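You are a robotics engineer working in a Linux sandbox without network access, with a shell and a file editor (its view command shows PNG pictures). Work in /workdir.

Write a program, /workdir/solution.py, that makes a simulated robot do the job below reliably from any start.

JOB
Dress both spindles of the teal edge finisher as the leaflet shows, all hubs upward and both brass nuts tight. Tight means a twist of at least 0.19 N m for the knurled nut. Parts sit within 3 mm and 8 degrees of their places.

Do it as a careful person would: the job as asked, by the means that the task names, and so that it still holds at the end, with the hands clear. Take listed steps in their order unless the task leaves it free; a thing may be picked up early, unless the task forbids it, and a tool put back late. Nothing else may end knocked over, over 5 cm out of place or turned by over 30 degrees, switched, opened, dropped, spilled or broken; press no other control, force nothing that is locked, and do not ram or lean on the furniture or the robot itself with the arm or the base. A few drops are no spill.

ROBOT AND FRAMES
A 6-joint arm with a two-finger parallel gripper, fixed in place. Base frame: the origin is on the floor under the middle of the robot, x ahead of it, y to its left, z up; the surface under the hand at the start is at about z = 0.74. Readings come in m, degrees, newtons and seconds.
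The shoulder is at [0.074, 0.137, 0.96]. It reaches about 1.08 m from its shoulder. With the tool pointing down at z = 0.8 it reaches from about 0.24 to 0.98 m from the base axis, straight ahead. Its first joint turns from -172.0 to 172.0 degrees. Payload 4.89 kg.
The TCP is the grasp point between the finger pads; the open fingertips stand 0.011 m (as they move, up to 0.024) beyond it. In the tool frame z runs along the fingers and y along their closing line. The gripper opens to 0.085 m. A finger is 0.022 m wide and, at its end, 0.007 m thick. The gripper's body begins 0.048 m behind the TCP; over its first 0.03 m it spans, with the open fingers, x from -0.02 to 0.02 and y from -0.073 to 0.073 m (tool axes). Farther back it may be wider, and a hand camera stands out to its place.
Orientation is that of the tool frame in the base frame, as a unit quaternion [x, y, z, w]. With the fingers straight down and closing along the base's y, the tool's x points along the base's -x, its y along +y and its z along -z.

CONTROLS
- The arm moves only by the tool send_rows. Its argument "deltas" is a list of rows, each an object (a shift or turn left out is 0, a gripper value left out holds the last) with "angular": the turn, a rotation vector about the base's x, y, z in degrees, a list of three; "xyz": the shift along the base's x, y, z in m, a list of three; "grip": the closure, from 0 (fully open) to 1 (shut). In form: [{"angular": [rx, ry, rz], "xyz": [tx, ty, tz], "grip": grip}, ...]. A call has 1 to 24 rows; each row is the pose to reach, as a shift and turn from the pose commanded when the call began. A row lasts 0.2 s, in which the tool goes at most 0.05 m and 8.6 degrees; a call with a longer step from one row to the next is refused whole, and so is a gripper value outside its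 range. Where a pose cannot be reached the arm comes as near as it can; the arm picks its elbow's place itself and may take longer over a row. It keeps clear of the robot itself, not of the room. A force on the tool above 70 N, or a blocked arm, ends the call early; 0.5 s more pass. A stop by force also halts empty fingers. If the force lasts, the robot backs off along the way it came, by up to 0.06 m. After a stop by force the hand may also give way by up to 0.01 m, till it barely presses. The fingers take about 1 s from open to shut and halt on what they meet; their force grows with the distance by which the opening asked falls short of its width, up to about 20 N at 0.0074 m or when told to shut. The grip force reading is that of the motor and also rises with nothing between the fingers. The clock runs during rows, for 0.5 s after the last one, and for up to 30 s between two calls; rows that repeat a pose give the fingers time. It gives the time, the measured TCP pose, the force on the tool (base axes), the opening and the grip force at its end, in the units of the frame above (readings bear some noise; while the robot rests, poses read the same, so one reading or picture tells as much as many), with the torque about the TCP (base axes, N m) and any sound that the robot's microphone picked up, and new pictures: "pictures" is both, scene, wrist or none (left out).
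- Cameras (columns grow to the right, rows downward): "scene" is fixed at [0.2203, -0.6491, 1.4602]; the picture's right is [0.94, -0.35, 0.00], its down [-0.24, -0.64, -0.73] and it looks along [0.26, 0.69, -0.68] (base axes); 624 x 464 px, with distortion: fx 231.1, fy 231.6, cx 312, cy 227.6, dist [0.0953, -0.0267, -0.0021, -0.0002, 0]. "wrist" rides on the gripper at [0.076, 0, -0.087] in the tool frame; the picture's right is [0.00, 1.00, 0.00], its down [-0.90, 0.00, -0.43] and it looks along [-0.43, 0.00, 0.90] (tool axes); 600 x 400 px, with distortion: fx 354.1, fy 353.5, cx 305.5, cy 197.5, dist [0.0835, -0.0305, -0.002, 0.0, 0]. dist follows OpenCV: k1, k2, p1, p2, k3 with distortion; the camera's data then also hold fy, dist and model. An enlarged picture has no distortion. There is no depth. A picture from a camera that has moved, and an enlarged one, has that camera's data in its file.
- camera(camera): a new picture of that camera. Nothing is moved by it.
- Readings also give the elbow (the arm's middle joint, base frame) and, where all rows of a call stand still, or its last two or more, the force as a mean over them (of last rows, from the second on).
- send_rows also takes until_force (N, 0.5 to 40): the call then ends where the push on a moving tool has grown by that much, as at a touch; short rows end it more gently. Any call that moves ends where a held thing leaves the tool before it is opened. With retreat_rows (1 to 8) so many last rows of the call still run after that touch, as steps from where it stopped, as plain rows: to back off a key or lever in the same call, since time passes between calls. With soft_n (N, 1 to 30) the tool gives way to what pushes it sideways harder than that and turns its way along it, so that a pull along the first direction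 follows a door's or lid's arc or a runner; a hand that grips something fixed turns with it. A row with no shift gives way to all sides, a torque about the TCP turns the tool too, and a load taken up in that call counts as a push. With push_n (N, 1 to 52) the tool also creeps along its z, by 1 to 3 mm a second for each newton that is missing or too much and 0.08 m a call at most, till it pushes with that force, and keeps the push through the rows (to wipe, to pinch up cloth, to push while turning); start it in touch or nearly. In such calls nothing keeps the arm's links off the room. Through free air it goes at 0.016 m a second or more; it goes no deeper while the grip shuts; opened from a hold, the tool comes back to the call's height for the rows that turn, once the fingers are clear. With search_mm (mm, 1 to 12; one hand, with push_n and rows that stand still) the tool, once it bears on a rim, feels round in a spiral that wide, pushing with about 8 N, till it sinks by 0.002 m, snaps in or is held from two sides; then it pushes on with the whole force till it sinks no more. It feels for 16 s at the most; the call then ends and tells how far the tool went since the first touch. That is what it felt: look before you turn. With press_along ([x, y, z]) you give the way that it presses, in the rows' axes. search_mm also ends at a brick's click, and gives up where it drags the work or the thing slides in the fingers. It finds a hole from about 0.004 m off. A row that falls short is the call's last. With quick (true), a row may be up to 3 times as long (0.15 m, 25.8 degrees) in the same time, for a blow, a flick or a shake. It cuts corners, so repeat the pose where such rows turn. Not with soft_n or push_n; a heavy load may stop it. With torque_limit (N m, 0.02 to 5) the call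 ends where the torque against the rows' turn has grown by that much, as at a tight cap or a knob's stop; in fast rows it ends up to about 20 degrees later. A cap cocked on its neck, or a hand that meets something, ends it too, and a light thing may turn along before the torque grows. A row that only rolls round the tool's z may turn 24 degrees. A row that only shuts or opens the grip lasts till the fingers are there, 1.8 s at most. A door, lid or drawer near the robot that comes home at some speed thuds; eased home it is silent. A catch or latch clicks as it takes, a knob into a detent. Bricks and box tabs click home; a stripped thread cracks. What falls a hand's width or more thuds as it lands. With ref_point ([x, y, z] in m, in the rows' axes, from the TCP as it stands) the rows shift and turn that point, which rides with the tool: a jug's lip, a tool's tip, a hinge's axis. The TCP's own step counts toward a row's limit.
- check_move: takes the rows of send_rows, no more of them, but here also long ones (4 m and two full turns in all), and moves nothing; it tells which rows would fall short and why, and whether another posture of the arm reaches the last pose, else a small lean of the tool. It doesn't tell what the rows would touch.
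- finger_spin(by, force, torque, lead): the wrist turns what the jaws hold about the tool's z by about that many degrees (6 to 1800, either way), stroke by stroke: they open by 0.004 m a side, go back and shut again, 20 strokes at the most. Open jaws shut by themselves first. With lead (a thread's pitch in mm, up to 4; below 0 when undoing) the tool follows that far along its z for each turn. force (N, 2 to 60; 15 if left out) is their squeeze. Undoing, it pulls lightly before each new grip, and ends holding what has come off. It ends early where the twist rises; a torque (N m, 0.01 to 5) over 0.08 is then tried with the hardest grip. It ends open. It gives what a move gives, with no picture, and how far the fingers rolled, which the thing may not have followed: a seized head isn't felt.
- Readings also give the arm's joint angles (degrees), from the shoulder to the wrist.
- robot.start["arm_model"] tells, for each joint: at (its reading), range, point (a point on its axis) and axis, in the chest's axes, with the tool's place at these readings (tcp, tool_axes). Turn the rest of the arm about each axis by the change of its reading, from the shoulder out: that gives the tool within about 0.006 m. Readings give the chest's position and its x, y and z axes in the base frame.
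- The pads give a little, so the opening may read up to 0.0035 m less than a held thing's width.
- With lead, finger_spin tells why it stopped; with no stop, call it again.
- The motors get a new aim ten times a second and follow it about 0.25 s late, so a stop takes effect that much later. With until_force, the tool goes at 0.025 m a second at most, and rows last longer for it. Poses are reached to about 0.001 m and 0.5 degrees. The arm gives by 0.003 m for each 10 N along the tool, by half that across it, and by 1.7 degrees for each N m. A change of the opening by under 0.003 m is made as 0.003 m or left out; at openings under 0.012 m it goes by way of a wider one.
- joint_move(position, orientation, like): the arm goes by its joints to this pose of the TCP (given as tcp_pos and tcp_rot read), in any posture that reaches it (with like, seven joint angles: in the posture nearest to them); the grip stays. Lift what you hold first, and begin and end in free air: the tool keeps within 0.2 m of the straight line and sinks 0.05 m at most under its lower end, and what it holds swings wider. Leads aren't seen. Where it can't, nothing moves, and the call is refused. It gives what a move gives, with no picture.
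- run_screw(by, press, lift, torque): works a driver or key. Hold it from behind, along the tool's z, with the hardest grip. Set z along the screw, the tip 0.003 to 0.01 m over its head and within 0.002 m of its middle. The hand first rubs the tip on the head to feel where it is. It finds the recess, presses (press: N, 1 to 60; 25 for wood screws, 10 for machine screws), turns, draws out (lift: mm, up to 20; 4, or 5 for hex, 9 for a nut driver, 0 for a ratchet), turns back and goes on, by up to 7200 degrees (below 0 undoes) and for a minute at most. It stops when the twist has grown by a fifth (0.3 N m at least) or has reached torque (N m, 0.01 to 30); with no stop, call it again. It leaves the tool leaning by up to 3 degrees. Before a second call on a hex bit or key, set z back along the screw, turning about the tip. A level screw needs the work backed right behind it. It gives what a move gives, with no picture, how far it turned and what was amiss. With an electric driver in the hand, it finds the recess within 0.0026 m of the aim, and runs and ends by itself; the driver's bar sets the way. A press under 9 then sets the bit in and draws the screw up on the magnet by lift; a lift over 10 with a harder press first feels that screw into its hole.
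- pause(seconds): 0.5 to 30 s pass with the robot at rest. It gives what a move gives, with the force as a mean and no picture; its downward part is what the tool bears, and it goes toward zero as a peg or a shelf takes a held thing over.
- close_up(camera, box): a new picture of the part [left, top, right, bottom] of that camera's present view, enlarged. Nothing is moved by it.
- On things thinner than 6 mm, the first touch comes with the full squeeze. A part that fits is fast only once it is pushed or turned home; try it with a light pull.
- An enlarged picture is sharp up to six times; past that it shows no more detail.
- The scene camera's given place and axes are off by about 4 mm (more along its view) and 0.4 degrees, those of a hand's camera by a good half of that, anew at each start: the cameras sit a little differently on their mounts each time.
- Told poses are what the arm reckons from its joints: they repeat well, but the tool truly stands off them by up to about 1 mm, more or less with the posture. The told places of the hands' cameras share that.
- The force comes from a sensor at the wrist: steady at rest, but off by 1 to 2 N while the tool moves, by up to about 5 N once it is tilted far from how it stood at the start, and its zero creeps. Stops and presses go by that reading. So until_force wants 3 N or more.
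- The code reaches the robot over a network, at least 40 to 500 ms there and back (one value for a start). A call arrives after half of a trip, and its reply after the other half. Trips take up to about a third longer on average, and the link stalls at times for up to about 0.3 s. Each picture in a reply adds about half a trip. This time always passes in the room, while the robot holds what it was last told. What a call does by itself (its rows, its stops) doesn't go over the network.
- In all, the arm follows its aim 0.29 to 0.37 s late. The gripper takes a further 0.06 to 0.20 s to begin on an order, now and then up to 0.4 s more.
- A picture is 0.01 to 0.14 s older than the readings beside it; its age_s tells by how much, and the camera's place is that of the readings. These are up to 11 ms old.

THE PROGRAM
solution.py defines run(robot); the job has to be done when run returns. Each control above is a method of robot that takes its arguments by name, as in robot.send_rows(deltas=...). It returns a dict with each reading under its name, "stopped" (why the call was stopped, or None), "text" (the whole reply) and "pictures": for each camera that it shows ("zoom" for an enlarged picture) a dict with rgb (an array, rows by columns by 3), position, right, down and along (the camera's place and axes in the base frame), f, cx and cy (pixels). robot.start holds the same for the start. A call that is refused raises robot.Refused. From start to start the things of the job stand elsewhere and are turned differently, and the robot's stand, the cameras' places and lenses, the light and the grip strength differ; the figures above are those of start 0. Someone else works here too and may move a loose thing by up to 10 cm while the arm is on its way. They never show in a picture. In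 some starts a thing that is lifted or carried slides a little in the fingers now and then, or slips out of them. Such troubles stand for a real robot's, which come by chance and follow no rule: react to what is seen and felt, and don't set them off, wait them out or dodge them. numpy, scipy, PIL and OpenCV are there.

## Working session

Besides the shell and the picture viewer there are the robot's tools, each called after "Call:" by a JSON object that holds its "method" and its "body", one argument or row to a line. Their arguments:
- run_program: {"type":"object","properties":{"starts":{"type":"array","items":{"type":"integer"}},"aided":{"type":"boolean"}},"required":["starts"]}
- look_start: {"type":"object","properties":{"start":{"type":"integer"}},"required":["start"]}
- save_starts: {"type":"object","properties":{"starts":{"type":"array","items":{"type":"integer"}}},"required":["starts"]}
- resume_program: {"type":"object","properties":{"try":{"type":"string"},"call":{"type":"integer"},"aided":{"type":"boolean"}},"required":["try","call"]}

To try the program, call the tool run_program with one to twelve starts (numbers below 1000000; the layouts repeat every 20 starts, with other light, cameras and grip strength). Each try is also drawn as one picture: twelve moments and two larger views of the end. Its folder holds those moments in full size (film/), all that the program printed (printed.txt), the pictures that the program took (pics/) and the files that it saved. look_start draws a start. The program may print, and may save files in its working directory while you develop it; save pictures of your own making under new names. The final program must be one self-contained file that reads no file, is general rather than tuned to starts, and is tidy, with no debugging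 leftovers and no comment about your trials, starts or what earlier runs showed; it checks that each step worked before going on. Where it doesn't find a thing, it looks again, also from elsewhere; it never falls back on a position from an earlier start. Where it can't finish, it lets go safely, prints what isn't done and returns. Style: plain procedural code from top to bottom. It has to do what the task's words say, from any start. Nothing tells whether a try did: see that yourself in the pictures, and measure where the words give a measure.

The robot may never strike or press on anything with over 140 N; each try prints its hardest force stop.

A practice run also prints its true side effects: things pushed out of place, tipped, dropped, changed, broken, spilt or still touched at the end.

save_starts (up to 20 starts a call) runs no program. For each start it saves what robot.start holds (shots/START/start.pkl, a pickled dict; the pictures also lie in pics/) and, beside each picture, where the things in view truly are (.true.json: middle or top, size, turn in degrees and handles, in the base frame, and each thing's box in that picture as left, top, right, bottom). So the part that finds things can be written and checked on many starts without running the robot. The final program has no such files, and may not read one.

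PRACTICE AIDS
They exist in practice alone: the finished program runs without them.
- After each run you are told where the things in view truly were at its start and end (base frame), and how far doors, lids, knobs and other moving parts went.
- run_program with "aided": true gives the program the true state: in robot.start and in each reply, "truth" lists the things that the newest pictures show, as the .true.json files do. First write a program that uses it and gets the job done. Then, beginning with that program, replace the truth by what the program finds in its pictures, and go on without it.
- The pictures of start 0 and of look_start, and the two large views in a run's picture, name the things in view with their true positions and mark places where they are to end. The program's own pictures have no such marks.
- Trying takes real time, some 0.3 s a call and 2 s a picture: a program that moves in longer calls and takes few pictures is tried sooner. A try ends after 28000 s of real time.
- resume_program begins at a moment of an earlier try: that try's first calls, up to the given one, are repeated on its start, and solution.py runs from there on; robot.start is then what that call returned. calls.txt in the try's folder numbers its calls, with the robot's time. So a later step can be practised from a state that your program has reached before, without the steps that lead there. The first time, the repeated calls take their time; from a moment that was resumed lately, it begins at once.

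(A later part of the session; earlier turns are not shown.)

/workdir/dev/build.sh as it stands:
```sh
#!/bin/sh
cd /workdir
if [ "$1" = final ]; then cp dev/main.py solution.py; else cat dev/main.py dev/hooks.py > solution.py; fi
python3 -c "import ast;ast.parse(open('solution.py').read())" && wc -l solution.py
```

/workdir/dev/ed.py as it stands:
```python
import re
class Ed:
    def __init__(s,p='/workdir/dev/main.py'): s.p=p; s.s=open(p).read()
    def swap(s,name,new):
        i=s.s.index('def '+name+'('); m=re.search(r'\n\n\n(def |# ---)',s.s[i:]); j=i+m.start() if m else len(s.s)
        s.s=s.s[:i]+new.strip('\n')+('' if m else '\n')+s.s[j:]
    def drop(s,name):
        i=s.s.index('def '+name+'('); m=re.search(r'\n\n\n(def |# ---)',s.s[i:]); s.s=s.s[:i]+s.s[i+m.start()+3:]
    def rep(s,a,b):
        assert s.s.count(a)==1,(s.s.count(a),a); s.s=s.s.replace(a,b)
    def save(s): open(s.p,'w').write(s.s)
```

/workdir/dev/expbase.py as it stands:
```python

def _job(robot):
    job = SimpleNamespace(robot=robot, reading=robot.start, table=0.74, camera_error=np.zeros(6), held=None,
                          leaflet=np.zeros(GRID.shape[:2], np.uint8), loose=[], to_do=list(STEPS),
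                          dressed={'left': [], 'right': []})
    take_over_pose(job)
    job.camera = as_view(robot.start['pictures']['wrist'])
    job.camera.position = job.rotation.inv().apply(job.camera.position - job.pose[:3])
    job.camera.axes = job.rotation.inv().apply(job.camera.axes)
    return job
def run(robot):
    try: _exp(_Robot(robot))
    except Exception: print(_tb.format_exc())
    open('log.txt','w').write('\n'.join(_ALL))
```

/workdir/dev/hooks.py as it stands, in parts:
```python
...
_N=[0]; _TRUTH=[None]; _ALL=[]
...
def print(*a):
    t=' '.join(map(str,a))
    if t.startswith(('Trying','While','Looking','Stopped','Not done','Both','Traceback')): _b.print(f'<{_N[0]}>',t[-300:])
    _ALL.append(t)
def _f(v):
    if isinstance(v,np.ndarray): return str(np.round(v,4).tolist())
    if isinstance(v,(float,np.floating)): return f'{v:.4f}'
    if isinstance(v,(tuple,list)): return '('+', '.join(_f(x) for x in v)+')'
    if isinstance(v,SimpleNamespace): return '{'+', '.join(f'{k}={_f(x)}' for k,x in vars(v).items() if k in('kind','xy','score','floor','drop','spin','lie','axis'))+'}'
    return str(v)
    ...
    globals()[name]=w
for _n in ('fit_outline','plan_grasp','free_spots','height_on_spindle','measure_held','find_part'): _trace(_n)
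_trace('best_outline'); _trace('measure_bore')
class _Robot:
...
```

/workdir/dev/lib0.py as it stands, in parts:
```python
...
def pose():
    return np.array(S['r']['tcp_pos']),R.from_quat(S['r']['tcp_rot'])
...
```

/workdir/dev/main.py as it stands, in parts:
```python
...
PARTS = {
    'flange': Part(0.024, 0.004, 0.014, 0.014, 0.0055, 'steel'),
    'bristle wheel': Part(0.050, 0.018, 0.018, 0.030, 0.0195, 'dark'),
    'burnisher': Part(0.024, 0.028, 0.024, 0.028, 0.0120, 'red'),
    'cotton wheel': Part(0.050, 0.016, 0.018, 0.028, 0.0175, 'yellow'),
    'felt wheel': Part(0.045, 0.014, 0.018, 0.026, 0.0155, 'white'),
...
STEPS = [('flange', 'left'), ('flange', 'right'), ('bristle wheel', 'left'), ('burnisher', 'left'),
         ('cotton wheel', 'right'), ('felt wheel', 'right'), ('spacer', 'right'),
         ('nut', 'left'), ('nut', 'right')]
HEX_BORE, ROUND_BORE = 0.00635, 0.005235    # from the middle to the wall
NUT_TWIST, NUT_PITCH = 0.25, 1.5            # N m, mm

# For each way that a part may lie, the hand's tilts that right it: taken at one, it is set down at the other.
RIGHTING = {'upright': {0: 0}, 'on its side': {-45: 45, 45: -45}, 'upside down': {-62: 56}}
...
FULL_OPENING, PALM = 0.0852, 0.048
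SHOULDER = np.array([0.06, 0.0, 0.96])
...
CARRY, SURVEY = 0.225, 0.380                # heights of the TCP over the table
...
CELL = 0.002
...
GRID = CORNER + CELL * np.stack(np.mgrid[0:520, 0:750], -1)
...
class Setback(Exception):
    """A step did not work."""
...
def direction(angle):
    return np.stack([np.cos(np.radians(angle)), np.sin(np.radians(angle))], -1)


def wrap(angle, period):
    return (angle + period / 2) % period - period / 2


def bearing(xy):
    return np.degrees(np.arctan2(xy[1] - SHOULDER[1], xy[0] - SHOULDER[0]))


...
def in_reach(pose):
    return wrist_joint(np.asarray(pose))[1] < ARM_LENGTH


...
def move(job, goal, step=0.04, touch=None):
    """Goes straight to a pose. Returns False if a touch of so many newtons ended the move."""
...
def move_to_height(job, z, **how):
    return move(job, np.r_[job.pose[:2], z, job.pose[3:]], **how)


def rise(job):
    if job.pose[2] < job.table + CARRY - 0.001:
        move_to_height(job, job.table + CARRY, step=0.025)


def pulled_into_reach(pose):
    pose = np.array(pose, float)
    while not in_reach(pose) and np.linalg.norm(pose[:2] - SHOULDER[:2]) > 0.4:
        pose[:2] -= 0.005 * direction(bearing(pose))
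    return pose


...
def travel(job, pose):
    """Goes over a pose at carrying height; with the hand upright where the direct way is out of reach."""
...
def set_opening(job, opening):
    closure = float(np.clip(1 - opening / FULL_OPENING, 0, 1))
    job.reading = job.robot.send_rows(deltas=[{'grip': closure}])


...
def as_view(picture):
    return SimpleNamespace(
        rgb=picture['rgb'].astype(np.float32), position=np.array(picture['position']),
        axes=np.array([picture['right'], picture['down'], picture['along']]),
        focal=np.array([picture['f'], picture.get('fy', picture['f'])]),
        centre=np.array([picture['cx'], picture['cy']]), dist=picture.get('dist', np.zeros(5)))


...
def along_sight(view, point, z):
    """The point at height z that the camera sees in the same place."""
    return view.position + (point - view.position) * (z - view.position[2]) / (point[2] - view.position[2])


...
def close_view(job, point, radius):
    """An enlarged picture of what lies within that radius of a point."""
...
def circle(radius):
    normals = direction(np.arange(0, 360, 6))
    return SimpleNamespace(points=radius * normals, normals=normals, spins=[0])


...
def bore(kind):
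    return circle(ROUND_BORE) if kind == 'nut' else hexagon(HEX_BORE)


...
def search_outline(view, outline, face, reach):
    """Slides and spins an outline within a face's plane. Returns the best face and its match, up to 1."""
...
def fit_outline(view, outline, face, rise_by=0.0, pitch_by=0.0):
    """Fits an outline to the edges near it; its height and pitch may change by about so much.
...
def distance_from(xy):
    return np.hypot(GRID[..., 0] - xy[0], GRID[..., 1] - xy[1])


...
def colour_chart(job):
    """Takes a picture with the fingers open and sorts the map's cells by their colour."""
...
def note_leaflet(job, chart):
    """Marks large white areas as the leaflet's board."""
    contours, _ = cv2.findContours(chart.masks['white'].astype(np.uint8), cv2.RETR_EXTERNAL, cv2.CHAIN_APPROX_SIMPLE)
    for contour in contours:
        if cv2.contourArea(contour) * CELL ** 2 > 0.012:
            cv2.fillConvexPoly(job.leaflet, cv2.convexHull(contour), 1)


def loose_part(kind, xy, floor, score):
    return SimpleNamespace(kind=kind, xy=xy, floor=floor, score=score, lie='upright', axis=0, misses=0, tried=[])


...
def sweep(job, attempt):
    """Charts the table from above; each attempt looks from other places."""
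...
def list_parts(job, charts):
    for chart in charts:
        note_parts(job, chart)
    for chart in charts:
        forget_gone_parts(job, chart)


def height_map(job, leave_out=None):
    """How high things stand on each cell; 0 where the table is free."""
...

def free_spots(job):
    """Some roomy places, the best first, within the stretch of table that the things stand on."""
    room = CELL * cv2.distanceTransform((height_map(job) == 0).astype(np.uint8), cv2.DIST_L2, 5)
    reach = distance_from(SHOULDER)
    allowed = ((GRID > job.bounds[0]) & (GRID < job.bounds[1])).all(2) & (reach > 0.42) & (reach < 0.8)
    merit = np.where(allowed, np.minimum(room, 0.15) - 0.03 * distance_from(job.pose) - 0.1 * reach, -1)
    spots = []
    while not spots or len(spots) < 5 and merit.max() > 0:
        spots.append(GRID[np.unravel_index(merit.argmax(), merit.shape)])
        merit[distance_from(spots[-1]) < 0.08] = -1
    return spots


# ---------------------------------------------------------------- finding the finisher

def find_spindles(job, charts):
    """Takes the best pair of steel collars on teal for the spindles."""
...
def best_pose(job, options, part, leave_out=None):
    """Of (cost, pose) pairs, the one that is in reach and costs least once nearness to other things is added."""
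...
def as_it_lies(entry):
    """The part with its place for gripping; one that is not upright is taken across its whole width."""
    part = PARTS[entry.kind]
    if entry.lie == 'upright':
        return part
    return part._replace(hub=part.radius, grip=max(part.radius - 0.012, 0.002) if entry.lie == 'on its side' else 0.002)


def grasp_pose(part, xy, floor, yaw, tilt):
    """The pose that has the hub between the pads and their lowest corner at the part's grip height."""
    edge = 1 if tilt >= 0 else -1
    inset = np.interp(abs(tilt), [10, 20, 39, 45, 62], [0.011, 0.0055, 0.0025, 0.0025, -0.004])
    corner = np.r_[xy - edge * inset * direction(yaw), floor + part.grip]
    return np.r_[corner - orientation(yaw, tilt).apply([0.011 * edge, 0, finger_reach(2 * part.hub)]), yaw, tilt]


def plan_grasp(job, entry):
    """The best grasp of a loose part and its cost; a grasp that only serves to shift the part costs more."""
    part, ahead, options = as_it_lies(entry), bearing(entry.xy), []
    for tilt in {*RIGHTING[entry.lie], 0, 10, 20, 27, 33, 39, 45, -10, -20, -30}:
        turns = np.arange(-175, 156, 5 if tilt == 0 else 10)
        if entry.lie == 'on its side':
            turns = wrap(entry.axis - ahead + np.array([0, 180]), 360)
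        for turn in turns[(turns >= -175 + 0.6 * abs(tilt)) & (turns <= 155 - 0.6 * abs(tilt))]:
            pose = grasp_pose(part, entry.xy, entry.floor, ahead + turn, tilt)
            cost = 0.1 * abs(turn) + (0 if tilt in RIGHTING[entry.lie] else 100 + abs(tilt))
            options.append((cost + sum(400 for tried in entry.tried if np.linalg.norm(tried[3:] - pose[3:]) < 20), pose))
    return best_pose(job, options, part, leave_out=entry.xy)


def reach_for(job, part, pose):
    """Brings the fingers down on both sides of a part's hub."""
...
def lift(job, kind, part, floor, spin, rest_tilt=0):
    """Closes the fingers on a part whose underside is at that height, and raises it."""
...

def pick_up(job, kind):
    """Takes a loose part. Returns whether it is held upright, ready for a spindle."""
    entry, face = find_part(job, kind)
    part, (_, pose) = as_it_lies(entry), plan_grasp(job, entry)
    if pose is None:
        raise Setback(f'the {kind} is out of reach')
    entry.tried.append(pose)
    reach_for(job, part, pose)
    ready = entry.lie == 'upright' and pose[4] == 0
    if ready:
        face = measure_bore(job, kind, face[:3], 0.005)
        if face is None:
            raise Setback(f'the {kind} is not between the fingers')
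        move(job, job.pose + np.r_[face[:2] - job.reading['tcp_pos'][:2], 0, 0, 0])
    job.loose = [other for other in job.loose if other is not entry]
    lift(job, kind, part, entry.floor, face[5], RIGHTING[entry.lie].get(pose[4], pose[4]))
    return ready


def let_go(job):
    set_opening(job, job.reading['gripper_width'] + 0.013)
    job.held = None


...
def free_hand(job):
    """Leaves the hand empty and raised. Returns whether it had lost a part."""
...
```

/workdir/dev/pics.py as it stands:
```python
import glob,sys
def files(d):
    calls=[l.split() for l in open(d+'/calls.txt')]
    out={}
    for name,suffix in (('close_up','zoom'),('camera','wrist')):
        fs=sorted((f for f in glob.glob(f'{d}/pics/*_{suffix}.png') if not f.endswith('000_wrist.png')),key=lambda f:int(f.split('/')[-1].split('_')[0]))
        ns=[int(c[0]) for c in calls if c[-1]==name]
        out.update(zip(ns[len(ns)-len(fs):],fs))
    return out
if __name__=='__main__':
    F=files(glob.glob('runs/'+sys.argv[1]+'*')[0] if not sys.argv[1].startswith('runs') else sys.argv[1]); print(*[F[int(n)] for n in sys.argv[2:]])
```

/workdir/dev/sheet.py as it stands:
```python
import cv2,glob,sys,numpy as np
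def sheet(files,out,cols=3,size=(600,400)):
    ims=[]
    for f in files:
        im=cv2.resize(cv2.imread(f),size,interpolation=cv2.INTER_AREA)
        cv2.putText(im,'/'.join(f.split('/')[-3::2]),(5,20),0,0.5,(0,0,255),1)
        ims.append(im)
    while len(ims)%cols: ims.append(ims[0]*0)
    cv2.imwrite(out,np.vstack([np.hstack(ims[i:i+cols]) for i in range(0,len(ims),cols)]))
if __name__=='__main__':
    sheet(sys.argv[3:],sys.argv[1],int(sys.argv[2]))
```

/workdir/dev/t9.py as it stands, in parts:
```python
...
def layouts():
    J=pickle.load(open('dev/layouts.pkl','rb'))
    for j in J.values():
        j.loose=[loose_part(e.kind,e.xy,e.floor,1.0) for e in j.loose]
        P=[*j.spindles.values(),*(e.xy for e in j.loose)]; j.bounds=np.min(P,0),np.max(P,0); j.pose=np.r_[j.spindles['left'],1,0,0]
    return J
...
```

```bash
cd /workdir; cat > /tmp/e2.py <<'E'
import sys; sys.path.insert(0,'/workdir/dev')
from ed import Ed
e=Ed()
e.rep("HEX_BORE, ROUND_BORE = 0.00635, 0.005235    # from the middle to the wall\n","HEX_BORE, ROUND_BORE = 0.00635, 0.005235    # from the middle to the wall\nNUT_BOSS = 0.0105                           # radius of the boss on a nut's underside\n")
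e.swap('measure_bore','''
def measure_flat(job, entry, reach):
    """Looks for a listed part's bore from above and renews its entry. Returns whether it lies flat there."""
    part, outline = PARTS[entry.kind], bore(entry.kind)
    top = np.r_[entry.xy, entry.floor + part.height]
    view = close_view(job, top, reach + 0.009)
    face, match = search_outline(view, outline, np.r_[top, 0, 0, 0], reach)
    face, share = fit_outline(view, outline, face)
    if match < 0.55 or share < 0.6:
        return False
    if entry.kind == 'nut':
        inverted = search_outline(view, circle(NUT_BOSS), face, 0.0006)[1] > 0.18
    else:
        inverted = part.hub < part.radius and search_outline(view, circle(part.hub - 0.0002), face, 0.0006)[1] < 0.25
    entry.xy, entry.angle, entry.lie = face[:2], face[5], 'upside down' if inverted else 'upright'
    return True
''')
e.rep("""def loose_part(kind, xy, floor, score):
    return SimpleNamespace(kind=kind, xy=xy, floor=floor, score=score, lie='upright', axis=0, misses=0, tried=[])""",
"""def loose_part(kind, xy, floor, score):
    \"\"\"An entry for the list; its angle is that of its bore's corners, or of its axis if it lies on its side.\"\"\"
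    return SimpleNamespace(kind=kind, xy=xy, floor=floor, score=score, lie='upright', angle=0, misses=0, tried=[])""")
e.rep("wrap(entry.axis - ahead","wrap(entry.angle - ahead")
e.swap('find_part','''
def measure_on_side(chart, entry):
    """Renews a listed part's entry if its patch of colour is the oblong of its side. Returns whether it is."""
    part = PARTS[entry.kind]
    place = along_sight(chart.view, np.r_[entry.xy, entry.floor + 0.7 * part.disc], chart.level)
    points = GRID[chart.masks[part.colour] & (distance_from(place) < 1.5 * part.radius + 0.004)]
    if len(points) < 20:
        return False
    spread, axes = np.linalg.eigh(np.cov(points.T))
    width, length = np.sqrt(12 * abs(spread))
    if not (1.5 * part.radius < length < 2.3 * part.radius and 0.75 * part.disc < width < length / 1.18):
        return False
    entry.xy = along_sight(chart.view, np.r_[points.mean(0), chart.level], entry.floor + part.radius)[:2]
    entry.angle, entry.lie = np.degrees(np.arctan2(axes[1, 0], axes[0, 0])), 'on its side'
    return True


def find_part(job, kind):
    """Looks closely at a loose part of this kind. Returns its entry."""
    sweeps = 0
    for _ in range(12):
        entry = max((entry for entry in job.loose if entry.kind == kind),
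                    key=lambda entry: entry.score - 0.2 * entry.misses, default=None)
        if entry is None or entry.score - 0.2 * entry.misses < 0.2:
            if sweeps == 3:
                break
            list_parts(job, sweep(job, sweeps))
            sweeps += 1
            continue
        yaw = bearing(entry.xy) + [0, 70, -70][entry.misses % 3]
        travel(job, pulled_into_reach([*entry.xy, job.table + CARRY, yaw, 0]))
        set_opening(job, FULL_OPENING)
        chart = colour_chart(job)
        list_parts(job, [chart])
        if any(entry is other for other in job.loose):
            if measure_flat(job, entry, 0.009) or measure_on_side(chart, entry):
                return entry
            entry.misses += 1
    raise Setback(f'no {kind} is to be seen')
''')
e.swap('pick_up','''
def pick_up(job, kind):
    """Takes a loose part. Returns whether it is held upright, ready for a spindle."""
    entry = find_part(job, kind)
    part, (_, pose) = as_it_lies(entry), plan_grasp(job, entry)
    if pose is None or 2 * part.hub > FULL_OPENING:
        entry.misses += 1
        raise Setback(f'the {kind} lies {entry.lie} and the hand cannot take it')
    entry.tried.append(pose)
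    reach_for(job, part, pose)
    ready = entry.lie == 'upright' and pose[4] == 0
    if ready:
        if not measure_flat(job, entry, 0.005) or entry.lie != 'upright':
            raise Setback(f'the {kind} is not between the fingers')
        move(job, job.pose + np.r_[entry.xy - job.reading['tcp_pos'][:2], 0, 0, 0])
    job.loose = [other for other in job.loose if other is not entry]
    lift(job, kind, part, entry.floor, entry.angle, RIGHTING[entry.lie].get(pose[4], pose[4]))
    return ready
''')
e.swap('free_spots','''
def free_spots(job):
    """Some roomy places, the best first, well within the stretch of table that the things stand on."""
    room = CELL * cv2.distanceTransform((height_map(job) == 0).astype(np.uint8), cv2.DIST_L2, 5)
    inside = np.minimum(GRID - job.bounds[0], job.bounds[1] - GRID).min(2)
    reach = distance_from(SHOULDER)
    merit = np.minimum(room, 0.11) + 0.2 * np.minimum(inside, 0.08) - 0.02 * distance_from(job.pose) - 0.1 * reach
    merit[(inside < 0) | (room < 0.06) | (reach < 0.42) | (reach > 0.8)] = -1
    spots = []
    while len(spots) < 5 and merit.max() > -1:
        spots.append(GRID[np.unravel_index(merit.argmax(), merit.shape)])
        merit[distance_from(spots[-1]) < 0.08] = -1
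    if not spots:
        raise Setback('there is no free place on the table')
    return spots
''')
e.save()
E
python3 /tmp/e2.py; sed -i "s/_trace('measure_bore')/_trace('measure_flat'); _trace('measure_on_side')/; s/'lie','axis'/'lie','angle'/" dev/hooks.py
cat > dev/t12.py <<'E'
import sys; sys.path.insert(0,'dev')
from t9 import *
for n,job in layouts().items():
    out=[]
    for k,(kind,side) in enumerate(STEPS):
        e=next(e for e in job.loose if e.kind==kind); job.loose=[o for o in job.loose if o is not e]
        if kind in('flange','nut'):
            job.pose=np.r_[e.xy,1,0,0]; spots=free_spots(job); f=loose_part(kind,spots[0],0.74,1); f.lie='upside down'
            c,p=plan_grasp(job,f)
            c2,p2=best_pose(job,[(10 * rank + 0.1 * abs(turn), grasp_pose(as_it_lies(f), spot, job.table, bearing(spot) + turn, 56)) for rank, spot in enumerate(spots) for turn in range(-120, 121, 30)],as_it_lies(f))
            out.append(f'{kind[0]} {spots[0][0]:.2f},{spots[0][1]:.2f} {c:.0f}/{p[4]:.0f}/{c2:.0f} |')
        job.dressed[side].append(kind)
    print(n,*out)
E
python3 dev/t12.py
```

```text
0 f 0.59,0.33 2/-62/6 | f 0.59,0.33 2/-62/6 | n 0.59,0.27 0/-62/3 | n 0.55,0.04 8/-62/3 |
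1 f 0.49,0.07 0/-62/3 | f 0.44,-0.29 0/-62/3 | n 0.46,0.14 0/-62/3 | n 0.44,-0.18 4/-62/3 |
2 f 0.55,-0.05 8/-62/3 | f 0.55,-0.05 8/-62/3 | n 0.60,0.23 0/-62/3 | n 0.60,-0.23 0/-62/3 |
3 f 0.60,0.01 8/-62/3 | f 0.60,-0.02 8/-62/3 | n 0.62,0.14 0/-62/3 | n 0.60,-0.10 6/-62/3 |
4 f 0.63,-0.29 4/-62/9 | f 0.63,-0.29 4/-62/9 | n 0.59,0.22 0/-62/3 | n 0.59,-0.23 0/-62/3 |
5 f 0.63,0.21 12/-62/6 | f 0.63,0.21 12/-62/6 | n 0.64,0.23 2/-62/3 | n 0.64,-0.22 2/-62/3 |
6 f 0.59,-0.05 8/-62/3 | f 0.60,0.02 2/-62/3 | n 0.61,0.07 0/-62/3 | n 0.59,-0.11 6/-62/3 |
7 f 0.65,-0.11 6/-62/3 | f 0.65,0.02 8/-62/3 | n 0.72,0.19 6/-62/3 | n 0.72,0.19 6/-62/3 |
8 f 0.65,0.18 2/-62/6 | f 0.65,0.18 2/-62/6 | n 0.65,-0.10 6/-62/3 | n 0.65,-0.11 6/-62/3 |
9 f 0.55,-0.05 12/-62/3 | f 0.55,-0.05 12/-62/3 | n 0.60,0.08 0/-62/3 | n 0.60,0.08 0/-62/3 |
10 f 0.61,0.32 6/-62/6 | f 0.55,-0.14 4/-62/3 | n 0.61,0.24 2/-62/3 | n 0.55,-0.01 8/-62/3 |
11 f 0.65,0.08 0/-62/3 | f 0.65,0.02 6/-62/6 | n 0.65,-0.03 8/-62/3 | n 0.65,-0.09 6/-62/3 |
12 f 0.65,0.27 4/-62/3 | f 0.65,-0.23 4/-62/3 | n 0.60,0.08 6/-62/3 | n 0.65,-0.23 4/-62/3 |
13 f 0.62,0.24 2/-62/6 | f 0.62,0.24 2/-62/6 | n 0.62,0.24 2/-62/6 | n 0.59,-0.22 0/-62/3 |
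14 f 0.63,0.17 0/-62/3 | f 0.63,-0.27 2/-62/3 | n 0.59,0.01 8/-62/3 | n 0.63,-0.27 2/-62/3 |
15 f 0.58,-0.24 0/-62/3 | f 0.58,-0.24 0/-62/3 | n 0.58,0.14 2/-62/3 | n 0.58,0.01 6/-62/3 |
16 f 0.59,0.02 8/-62/3 | f 0.59,0.02 8/-62/3 | n 0.63,0.17 0/-62/3 | n 0.63,-0.27 4/-62/3 |
17 f 0.61,0.03 18/-62/3 | f 0.63,-0.25 2/-62/3 | n 0.60,0.02 8/-62/3 | n 0.63,-0.22 0/-62/3 |
18 f 0.50,-0.04 8/-62/3 | f 0.50,0.09 6/-62/3 | n 0.57,0.24 2/-62/6 | n 0.57,-0.24 0/-62/3 |
19 f 0.68,-0.03 12/-62/3 | f 0.68,-0.13 10/-62/3 | n 0.76,0.16 6/-62/3 | n 0.76,0.16 6/-62/3 |
```

```bash
cd /workdir; dev/build.sh
```

```text
993 solution.py
```

Call:
{"method": "run_program", "body": {
  "starts": [207,211,219],
  "aided": true
}}

```text
start 207: the program ran to its end; ended at 1498 s after 552 calls; force stops 0; side effects: none; picture: runs/024_start207/film.png
truly, at the start (base frame, m): steel flange middle [0.818, 0.384, 0.747], turned 138.0 degrees; bristle wheel middle [0.792, 0.261, 0.755], turned -33.0 degrees; grooved burnisher middle [0.643, 0.17, 0.754], turned 122.0 degrees; steel flange middle [0.653, 0.027, 0.747], turned 125.0 degrees; cotton wheel middle [0.958, -0.487, 0.754], turned 90.0 degrees; felt wheel middle [0.99, -0.177, 0.753], turned 34.0 degrees; spacer middle [0.735, -0.511, 0.746], turned 66.0 degrees; knurled nut middle [0.785, 0.146, 0.748], turned 171.0 degrees; knurled nut middle [0.909, -0.08, 0.748], turned -82.0 degrees
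truly, at the end (base frame, m): bristle wheel middle [0.817, 0.025, 0.831], turned -30.0 degrees; grooved burnisher middle [0.817, 0.025, 0.86], turned 90.0 degrees; cotton wheel middle [0.817, -0.125, 0.83], turned 90.0 degrees; felt wheel middle [0.817, -0.125, 0.857], turned 30.0 degrees; spacer middle [0.817, -0.125, 0.876], turned 90.0 degrees; knurled nut middle [0.817, 0.025, 0.882], turned -157.0 degrees; knurled nut middle [0.817, -0.125, 0.891], turned -80.0 degrees
<55> Trying again: stopped in row 5: the held thing left the tool; the commanded pose is now the measured one
<93> Trying again: stopped in row 5: the held thing left the tool; the commanded pose is now the measured one
<142> Trying again: the flange is not between the fingers
<181> Trying again: the hand met something on its way down
<195> Trying again: the hand met something on its way down
<210> Trying again: the hand met something on its way down
<224> Trying again: the hand met something on its way down
<242> Trying again: the hand met something on its way down
<259> Trying again: stopped in row 13: the held thing left the tool; the commanded pose is now the measured one
<475> Trying again: stopped in row 8: the held thing left the tool; the commanded pose is now the measured one
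<552> Both spindles are dressed and both nuts are tight.

start 211: the program ran to its end; ended at 617 s after 281 calls; force stops 0; side effects: none; picture: runs/024_start211/film.png
truly, at the start (base frame, m): steel flange middle [0.882, 0.302, 0.747], turned 141.0 degrees; bristle wheel middle [0.767, 0.247, 0.755], turned -107.0 degrees; grooved burnisher middle [0.57, -0.091, 0.754], turned 62.0 degrees; steel flange middle [0.704, -0.084, 0.747], turned 10.0 degrees; cotton wheel middle [0.922, -0.381, 0.754], turned -79.0 degrees; felt wheel middle [0.677, -0.346, 0.753], turned 47.0 degrees; spacer middle [0.647, -0.545, 0.746], turned -179.0 degrees; knurled nut middle [0.948, -0.103, 0.748], turned 6.0 degrees; knurled nut middle [0.72, -0.185, 0.748], turned -101.0 degrees
truly, at the end (base frame, m): steel flange middle [0.817, -0.175, 0.809], turned 90.0 degrees; bristle wheel middle [0.817, -0.025, 0.831], turned -150.0 degrees; grooved burnisher middle [0.817, -0.026, 0.86], turned 90.0 degrees; cotton wheel middle [0.681, -0.023, 0.754], turned 91.0 degrees; felt wheel middle [0.677, -0.346, 0.753], turned 47.0 degrees; spacer middle [0.647, -0.545, 0.746], turned -179.0 degrees; knurled nut middle [0.948, -0.103, 0.748], turned 6.0 degrees; knurled nut middle [0.72, -0.185, 0.748], turned -101.0 degrees
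<158> Trying again: stopped in row 12: the held thing left the tool; the commanded pose is now the measured one
<191> Trying again: the hand met something on its way down
<205> Trying again: the hand met something on its way down
<219> Trying again: the hand met something on its way down
<233> Trying again: the hand met something on its way down
<247> Trying again: the hand met something on its way down
<261> Trying again: the hand met something on its way down
<275> Trying again: the hand met something on its way down
<281> Stopped: the cotton wheel could not be fitted on the right spindle
<281> Not done: cotton wheel (right), felt wheel (right), spacer (right), nut (left), nut (right)

start 219: the program ran to its end; ended at 692 s after 402 calls; force stops 0; side effects: none; picture: runs/024_start219/film.png
truly, at the start (base frame, m): steel flange middle [0.945, -0.049, 0.747], turned 116.0 degrees; bristle wheel middle [0.737, 0.096, 0.755], turned -112.0 degrees; grooved burnisher middle [0.748, 0.218, 0.754], turned 43.0 degrees; steel flange middle [0.678, -0.16, 0.747], turned 53.0 degrees; cotton wheel middle [0.837, -0.379, 0.754], turned 98.0 degrees; felt wheel middle [0.695, -0.328, 0.753], turned -145.0 degrees; spacer middle [0.71, -0.464, 0.746], turned 121.0 degrees; knurled nut middle [0.774, 0.365, 0.748], turned -145.0 degrees; knurled nut middle [0.921, -0.165, 0.748], turned 125.0 degrees
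truly, at the end (base frame, m): steel flange middle [0.744, -0.072, 0.763], turned 77.0 degrees; bristle wheel middle [0.737, 0.096, 0.755], turned -112.0 degrees; grooved burnisher middle [0.748, 0.218, 0.754], turned 43.0 degrees; steel flange middle [0.817, -0.025, 0.809], turned 90.0 degrees; cotton wheel middle [0.837, -0.379, 0.754], turned 98.0 degrees; felt wheel middle [0.695, -0.328, 0.753], turned -145.0 degrees; spacer middle [0.71, -0.464, 0.746], turned 121.0 degrees; knurled nut middle [0.774, 0.365, 0.748], turned -145.0 degrees; knurled nut middle [0.921, -0.165, 0.748], turned 125.0 degrees
<91> Trying again: stopped in row 9: the held thing left the tool; the commanded pose is now the measured one
<129> Trying again: stopped in row 5: the held thing left the tool; the commanded pose is now the measured one
<192> Trying again: no flange is to be seen
<233> Trying again: no flange is to be seen
<274> Trying again: no flange is to be seen
<315> Trying again: no flange is to be seen
<356> Trying again: no flange is to be seen
<397> Trying again: no flange is to be seen
<402> Stopped: the flange could not be fitted on the right spindle
<402> Not done: flange (right), bristle wheel (left), burnisher (left), cotton wheel (right), felt wheel (right), spacer (right), nut (left), nut (right)
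```

```bash
cd /workdir; grep -v "fit_outline\|best_outline" runs/024_start211/log.txt | awk '/\[158\]/{f=1} f' | cut -c1-330 | head -22; echo; grep -v "fit_outline\|best_outline\|truth" runs/024_start207/log.txt | awk '/\[142\]/{f=1} f' | grep "find_part\|plan_grasp\|TOUCH\|Trying" | cut -c1-200 | head -28; echo; grep -v "fit_outline\|best_outline" runs/024_start219/log.txt | awk '/\[129\]/{f=1} f' | cut -c1-250 | head -22
```

```text
  [158] t=356.4 p=[0.6447, -0.0735, 0.9641] F=[0.0, -0.3, -1.7] T=[0.05, -0.09, 0.0] w=0.0 g=26.6 stopped in row 12: the held thing left the tool; the commanded pose is now the measured one 
Trying again: stopped in row 12: the held thing left the tool; the commanded pose is now the measured one
  [160] t=359.2 p=[0.6446, -0.0734, 0.964] F=[-0.3, -0.3, -1.8] T=[0.03, -0.14, 0.0] w=0.0128 g=0.0  
  [162] t=363.5 p=[0.7871, -0.1688, 0.964] F=[-0.3, -0.2, -0.5] T=[0.01, -0.04, 0.0] w=0.0847 g=0.0  
  [163] truth [('steel flange', [0.817, -0.175, 0.809], 90.0, 0), ('bristle wheel', [0.817, -0.025, 0.831], -150.0, 0), ('grooved burnisher', [0.817, -0.026, 0.86], 90.0, 0), ('steel flange', [0.817, -0.025, 0.809], 28.0, 0)]
  [163] height_on_spindle (cotton wheel, right) -> None
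  [164] t=365.9 p=[0.7871, -0.1688, 0.964] F=[-0.1, 0.0, -0.3] T=[-0.02, -0.02, 0.0] w=0.0847 g=0.0  
  [183] plan_grasp () -> (11.5000, [0.7207, -0.1852, 0.7657, -0.6621, 0.0])
  [183] plan_grasp () -> (125.5000, [0.9426, -0.1044, 0.7673, -161.6278, -10.0])
  [185] t=406.1 p=[0.6854, -0.0168, 0.9642] F=[-0.3, 0.4, -0.3] T=[-0.07, -0.03, 0.0] w=0.0847 g=0.0  
  [187] truth [('steel flange', [0.817, -0.175, 0.809], 90.0, 0), ('bristle wheel', [0.817, -0.025, 0.831], -150.0, 0), ('grooved burnisher', [0.817, -0.026, 0.86], 90.0, 0), ('steel flange', [0.817, -0.025, 0.809], 28.0, 0)]
  [187] measure_flat () -> True
  [187] find_part (cotton wheel) -> {kind=cotton wheel, xy=[0.6809, -0.0233], floor=0.7391, score=0.9006, lie=upright, angle=1.0699}
  [187] plan_grasp () -> (0.0000, [0.6809, -0.0233, 0.7801, -2.1484, 0.0])
  [189] t=411.0 p=[0.6813, -0.0232, 0.9641] F=[0.0, -0.3, -0.2] T=[0.05, 0.01, -0.01] w=0.0481 g=0.2  
  [190] t=416.8 p=[0.6806, -0.023, 0.8448] F=[-0.3, 0.3, 0.1] T=[-0.05, -0.05, 0.01] w=0.0481 g=0.0  
  [191] t=420.3 p=[0.6808, -0.0229, 0.7889] F=[-0.1, -0.5, 1.5] T=[0.06, -0.01, 0.0] w=0.0481 g=0.3 stopped in row 13: TOUCH 
Trying again: the hand met something on its way down
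  [193] t=423.2 p=[0.6807, -0.0229, 0.7889] F=[-0.1, -0.3, 0.0] T=[0.05, 0.0, 0.0] w=0.0609 g=0.1  
  [196] t=429.7 p=[0.7879, -0.1684, 0.9639] F=[-0.6, 0.4, -0.3] T=[-0.05, -0.08, 0.0] w=0.0847 g=0.1  
  [197] truth [('steel flange', [0.817, -0.175, 0.809], 90.0, 0), ('bristle wheel', [0.817, -0.025, 0.831], -150.0, 0), ('grooved burnisher', [0.817, -0.026, 0.86], 90.0, 0), ('steel flange', [0.817, -0.025, 0.809], 28.0, 0)]
  [197] height_on_spindle (cotton wheel, right) -> None

Trying again: the flange is not between the fingers
  [148] plan_grasp () -> (7.5000, [0.7835, 0.1455, 0.766, -63.6262, 0.0])
  [148] plan_grasp () -> (10.5000, [0.9103, -0.0803, 0.766, -0.3972, 0.0])
  [148] plan_grasp () -> (2.0000, [0.6483, 0.0163, 0.769, -18.4147, 0.0])
  [155] find_part (flange) -> {kind=flange, xy=[0.5666, 0.0016], floor=0.7394, score=0.9283, lie=upright, angle=-2.5328}
  [155] plan_grasp () -> (0.0000, [0.5666, 0.0016, 0.769, 0.1842, 0.0])
  [173] plan_grasp () -> (120.5000, [0.9911, -0.1782, 0.7807, -15.8492, 20.0])
  [173] plan_grasp () -> (10.5000, [0.9103, -0.0803, 0.766, -0.3972, 0.0])
  [177] find_part (flange) -> {kind=flange, xy=[0.8616, 0.2512], floor=0.7394, score=0.5608, lie=upright, angle=-20.7523}
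  [177] plan_grasp () -> (26.5000, [0.8616, 0.2512, 0.769, 2.4, 0.0])
  [181] t=374.9 p=[0.8618, 0.2515, 0.7784] F=[0.7, 0.1, 0.5] T=[-0.02, 0.01, 0.02] w=0.0405 g=0.1 stopped in row 16: TOUCH 
Trying again: the hand met something on its way down
  [187] plan_grasp () -> (120.5000, [0.9911, -0.1782, 0.7807, -15.8492, 20.0])
  [187] plan_grasp () -> (10.5000, [0.9103, -0.0803, 0.766, -0.3972, 0.0])
  [191] find_part (flange) -> {kind=flange, xy=[0.8614, 0.2509], floor=0.7394, score=0.5763, lie=upright, angle=-20.7404}
  [191] plan_grasp () -> (40.0000, [0.8614, 0.2509, 0.769, 167.3823, 0.0])
  [195] t=409.3 p=[0.8611, 0.2511, 0.7767] F=[0.3, -0.1, -0.3] T=[0.0, 0.04, 0.01] w=0.0375 g=0.0 stopped in row 17: TOUCH 
Trying again: the hand met something on its way down
  [202] plan_grasp () -> (120.5000, [0.9911, -0.1782, 0.7807, -15.8492, 20.0])
  [202] plan_grasp () -> (10.5000, [0.9103, -0.0803, 0.766, -0.3972, 0.0])
  [206] find_part (flange) -> {kind=flange, xy=[0.8596, 0.2478], floor=0.7394, score=0.6311, lie=upright, angle=-19.3355}
  [206] plan_grasp () -> (28.5000, [0.8596, 0.2478, 0.769, -17.7788, 0.0])
  [210] t=445.4 p=[0.8601, 0.2484, 0.7767] F=[0.2, -0.5, 0.4] T=[0.07, 0.0, 0.01] w=0.0399 g=0.2 stopped in row 17: TOUCH 
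Trying again: the hand met something on its way down
  [216] plan_grasp () -> (120.5000, [0.9911, -0.1782, 0.7807, -15.8492, 20.0])
  [216] plan_grasp () -> (10.5000, [0.9103, -0.0803, 0.766, -0.3972, 0.0])
  [220] find_part (flange) -> {kind=flange, xy=[0.8595, 0.2475], floor=0.7394, score=0.6311, lie=upright, angle=-20.1313}
  [220] plan_grasp () -> (147.5000, [0.8561, 0.2479, 0.7713, -7.8007, 20.0])

  [129] t=273.0 p=[0.7731, -0.1291, 0.965] F=[-0.1, -0.2, -0.2] T=[0.04, -0.03, 0.0] w=0.0 g=20.7 stopped in row 5: the held thing left the tool; the commanded pose is now the measured one 
Trying again: stopped in row 5: the held thing left the tool; the commanded pose is now the measured one
  [131] t=275.7 p=[0.7729, -0.1289, 0.965] F=[-0.1, 0.1, 0.3] T=[-0.01, -0.01, 0.0] w=0.0128 g=0.1  
  [133] t=279.3 p=[0.7871, -0.1673, 0.9654] F=[-0.3, 0.1, 0.1] T=[0.0, -0.06, 0.0] w=0.0852 g=0.1  
  [134] truth [('steel flange', [0.744, -0.072, 0.763], 77.0, 103), ('bristle wheel', [0.737, 0.096, 0.755], -112.0, 0), ('grooved burnisher', [0.748, 0.218, 0.754], 43.0, 0), ('steel flange', [0.817, -0.025, 0.809], 90.0, 0)]
  [134] height_on_spindle (flange, right) -> None
  [135] t=281.2 p=[0.7871, -0.1673, 0.9654] F=[-0.3, 0.2, 0.2] T=[-0.02, -0.06, 0.0] w=0.0852 g=0.1  
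  [154] plan_grasp () -> (0.0000, [0.6943, -0.328, 0.7792, -27.3441, 0.0])
  [154] plan_grasp () -> (34.0000, [0.8727, -0.1493, 0.8168, -100.4072, 0.0])
  [154] plan_grasp () -> (26.5000, [0.9184, -0.1631, 0.7668, -175.757, 0.0])
  [154] plan_grasp () -> (390.5000, [0.8728, -0.1846, 0.8168, -67.794, 0.0])
  [154] plan_grasp () -> (390.5000, [0.8728, -0.1846, 0.8168, -67.794, 0.0])
  [156] t=322.2 p=[0.4152, 0.3425, 0.9653] F=[0.4, 0.0, -0.3] T=[0.04, 0.05, 0.0] w=0.0852 g=0.0  
  [160] t=331.4 p=[0.6778, -0.6128, 0.9655] F=[-0.3, -0.1, -0.2] T=[0.03, -0.04, 0.02] w=0.0852 g=0.0  
  [163] t=336.2 p=[0.722, -0.3156, 0.9652] F=[-0.4, -0.1, -0.2] T=[0.03, -0.09, 0.01] w=0.0852 g=0.2  
  [165] truth [('steel flange', [0.744, -0.072, 0.763], 77.0, 103), ('bristle wheel', [0.737, 0.096, 0.755], -112.0, 0), ('grooved burnisher', [0.748, 0.218, 0.754], 43.0, 0), ('steel flange', [0.817, -0.025, 0.809], 90.0, 0)]
  [165] measure_flat () -> False
  [165] measure_on_side () -> False
  [167] t=342.4 p=[0.5678, -0.7079, 0.965] F=[0.0, 0.2, -0.1] T=[-0.01, -0.02, 0.02] w=0.0852 g=0.0  
  [170] t=346.5 p=[0.6663, -0.6269, 0.9652] F=[-0.3, -0.2, -0.5] T=[0.04, -0.06, 0.0] w=0.0852 g=0.1  
  [173] t=350.6 p=[0.564, -0.7136, 0.9652] F=[-0.2, 0.2, -0.1] T=[-0.01, -0.03, 0.01] w=0.0852 g=0.1  
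  [176] t=354.7 p=[0.6641, -0.6287, 0.9652] F=[-0.6, -0.4, -0.1] T=[0.07, -0.1, 0.0] w=0.0852 g=0.1  
```

```bash
cd /workdir; grep "truth" runs/024_start219/log.txt | cut -c1-8 | tail -22 | tr '\n' ' '; python3 dev/sheet.py /tmp/s.png 3 $(python3 dev/pics.py 024_start211 186 187; python3 dev/pics.py 024_start207 176 177;  python3 dev/pics.py 024_start219 134 ) runs/024_start219/film/$(ls runs/024_start219/film | tail -1); ls runs/024_start219/film
```

```text
  [35] t   [37] t   [39] t   [41] t   [46] t   [51] t   [56] t   [64] t   [68] t   [83] t   [88] t   [96] t   [120]    [125]    [134]    [165]    [197]    [238]    [279]    [320]    [361]    [402]  00_0s.png
01_25s.png
02_56s.png
03_102s.png
04_128s.png
05_163s.png
06_208s.png
07_265s.png
08_329s.png
09_457s.png
10_563s.png
11_692s.png
```

View /tmp/s.png

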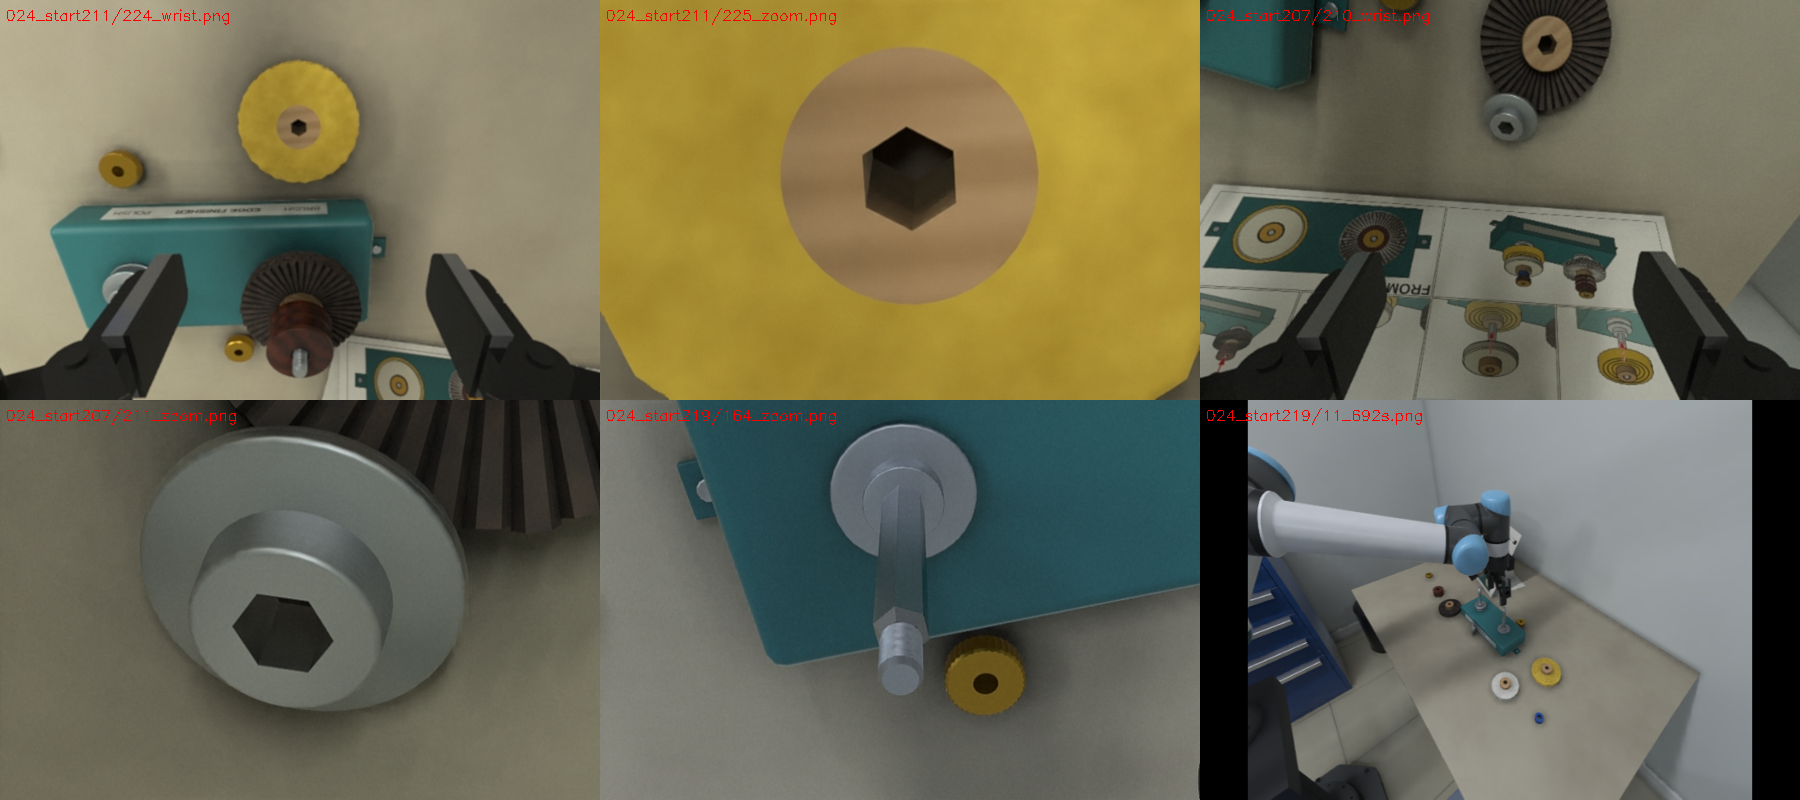

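```bash
cd /workdir; cat > dev/exp9.py <<'E'

NAME={'steel flange':'flange','grooved burnisher':'burnisher','knurled nut':'nut'}
def _parts(T): return [dict(t,name=NAME.get(t['name'],t['name'])) for t in T if NAME.get(t['name'],t['name']) in PARTS]
def _exp(robot):
    job=_job(robot)
    charts=sweep(job,0)
    for c in charts: note_leaflet(job,c)
    find_spindles(job,charts); list_parts(job,charts)
    places=[*job.spindles.values(),*(e.xy for e in job.loose if e.score>0.7)]; job.bounds=np.min(places,0),np.max(places,0)
    rng=np.random.default_rng(int(abs(robot.start['tcp_pos'][0])*1e4)); mid=(job.spindles['left']+job.spindles['right'])/2
    for kind in ('flange','nut','spacer','burnisher','bristle wheel','flange','felt wheel','nut'):
        try:
            if not pick_up(job,kind) and kind!='flange': let=0
            P=PARTS[kind]; mode=rng.choice(['edge','edge','top','wheel'])
            wheels=[e for e in job.loose if 'wheel' in e.kind and e.score>0.7 and in_reach([*e.xy,job.table+CARRY,0,0])]
            if mode=='wheel' and wheels:
                xy=wheels[rng.integers(len(wheels))].xy+rng.uniform(0.035,0.05+P.radius*0.4)*direction(rng.uniform(0,360)); z=0.09
            else:
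                side=rng.integers(4); u=rng.uniform(-1,1); out=rng.uniform(0.1,0.5)*P.radius if mode!='top' else -rng.uniform(0.015,0.04)
                xy=mid+[(-0.06-out,0.13*u),(-0.06-out,0.13*u),(0.06+out,0.13*u),(0.05*u,np.sign(rng.normal())*(0.138+out))][side]; z=0.225 if mode=='top' or rng.random()<0.3 else 0.11
            pose=pulled_into_reach([*xy,job.table+CARRY,bearing(xy)+(170-345*(xy[0]>mid[0]+0.03) if xy[0]>mid[0]+0.03 else 0),job.pose[4]]); travel(job,pose)
            try: move_to_height(job,job.table+z,step=0.005,touch=4)
            except Setback: pass
            let_go(job); job.robot.pause(seconds=2.0); rise(job)
        except Setback as s:
            free_hand(job)
    data={'sweep':_N[0],'views':[],'job':{k:v for k,v in vars(job).items() if k not in('robot','camera','reading')}}
    T={}
    real=globals()['wide_view']
    def spy(job):
        r=job.robot.camera(camera='wrist')
        for t in _parts(r['truth']): T[tuple(t['centre'])]=t
        return as_view(r['pictures']['wrist'])
    globals()['wide_view']=spy
    sweep(job,0); data['sweep_end']=_N[0]; data['truth']=list(T.values())
    for t in data['truth']:
        if t['tilt']==0 and abs(t['foot_top_z'][0]-0.74)<0.002 and np.linalg.norm(t['centre'][:2]-mid)>0.16: continue
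        xy=np.array(t['centre'][:2]); calls=[]
        for turn in (-100,0,100):
            travel(job,pulled_into_reach([*xy,job.table+CARRY,bearing(xy)+turn,0])); job.robot.camera(camera='wrist'); calls.append(_N[0])
        data['views'].append((t,calls)); _b.print(t['name'],t['centre'],t['tilt'])
    _pickle.dump(data,open('odd.pkl','wb'))
E
cat dev/main.py dev/hooks.py dev/expbase.py dev/exp9.py > solution.py
```

```text
(no output)
```

Call:
{"method": "run_program", "body": {
  "starts": [200],
  "aided": true
}}

```text
start 200: the program ran to its end; ended at 340 s after 172 calls; force stops 0; side effects: none; picture: runs/025_start200/film.png
truly, at the start (base frame, m): steel flange middle [0.669, 0.329, 0.747], turned 99.0 degrees; bristle wheel middle [0.792, 0.291, 0.755], turned 97.0 degrees; grooved burnisher middle [0.508, 0.22, 0.754], turned -126.0 degrees; steel flange middle [0.862, 0.051, 0.747], turned 63.0 degrees; cotton wheel middle [0.509, -0.079, 0.754], turned 144.0 degrees; felt wheel middle [0.64, -0.257, 0.753], turned 19.0 degrees; spacer middle [0.839, -0.142, 0.746], turned -151.0 degrees; knurled nut middle [0.774, 0.468, 0.748], turned -72.0 degrees; knurled nut middle [0.57, 0.051, 0.748], turned 68.0 degrees
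truly, at the end (base frame, m): steel flange middle [0.669, 0.329, 0.747], turned 99.0 degrees; bristle wheel middle [0.797, 0.288, 0.755], turned 92.0 degrees; grooved burnisher middle [0.508, 0.22, 0.754], turned -126.0 degrees; steel flange middle [0.73, 0.323, 0.747], turned 81.0 degrees; cotton wheel middle [0.509, -0.079, 0.754], turned 144.0 degrees; felt wheel middle [0.795, 0.024, 0.785], turned -114.0 degrees; knurled nut middle [0.672, 0.119, 0.798], turned -94.0 degrees; knurled nut middle [0.732, 0.074, 0.798], turned -103.0 degrees
felt wheel [0.795, 0.024, 0.785] 60
<172> ~~^^^^^^^^^^^^^^^^^^^^^^^^^^^^^^^^^^^^^^^^^^^^^^^^^^^^^^^^^^^^^^^^^
  File "solution.py", line 177, in travel
    move(job, goal)
    ~~~~^^^^^^^^^^^
  File "solution.py", line 144, in move
    raise Setback(stopped or 'the arm fell short of a pose')
<run_path>.Setback: the arm fell short of a pose
```

```bash
cd /workdir; tail -22 runs/025_start200/log.txt | cut -c1-200; tail -5 runs/025_start200/calls.txt
```

```text
  [133] t=264.2 p=[0.5702, 0.05, 0.8458] F=[-0.1, -0.2, -0.1] T=[0.03, -0.03, 0.01] w=0.0464 g=0.0  
  [134] t=268.4 p=[0.5696, 0.0506, 0.7669] F=[-0.2, 0.2, 0.8] T=[-0.02, -0.03, 0.01] w=0.0464 g=0.1  
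  [135] truth [('steel flange', [0.669, 0.329, 0.747], 99.0, 0), ('bristle wheel', [0.797, 0.288, 0.755], 92.0, 0), ('grooved burnisher', [0.508, 0.22, 0.754], -126.0, 0), ('steel flange', [0.73, 0.32
  [135] fit_outline () -> ([0.5684, 0.0508, 0.756, 0.0, 0.0, 0.0], 0.6500)
  [135] measure_flat () -> True
  [137] t=271.3 p=[0.5682, 0.0505, 0.7672] F=[0.1, 0.3, 0.7] T=[0.0, 0.03, -0.01] w=0.0339 g=31.6  
  [141] t=281.9 p=[0.7557, 0.0872, 0.9653] F=[-0.1, -0.2, -1.0] T=[0.02, -0.02, -0.01] w=0.0339 g=31.8  
  [142] t=283.1 p=[0.7557, 0.0872, 0.9653] F=[-0.2, -0.1, -0.1] T=[0.01, -0.03, 0.0] w=0.0472 g=0.1  
  [144] t=287.6 p=[0.7557, 0.0872, 0.9653] F=[-0.1, -0.6, 0.0] T=[0.08, -0.03, 0.0] w=0.085 g=0.1  
Traceback (most recent call last):
  File "solution.py", line 1005, in run
    try: _exp(_Robot(robot))
         ~~~~^^^^^^^^^^^^^^^
  File "solution.py", line 1047, in _exp
    travel(job,pulled_into_reach([*xy,job.table+CARRY,bearing(xy)+turn,0])); job.robot.camera(camera='wrist'); calls.append(_N[0])
    ~~~~~~^^^^^^^^^^^^^^^^^^^^^^^^^^^^^^^^^^^^^^^^^^^^^^^^^^^^^^^^^^^^^^^^^
  File "solution.py", line 177, in travel
    move(job, goal)
    ~~~~^^^^^^^^^^^
  File "solution.py", line 144, in move
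    raise Setback(stopped or 'the arm fell short of a pose')
<run_path>.Setback: the arm fell short of a pose
168 329.1 s camera
169 333.2 s send_rows
170 333.4 s camera
171 339.2 s send_rows
172 340.4 s send_rows
```

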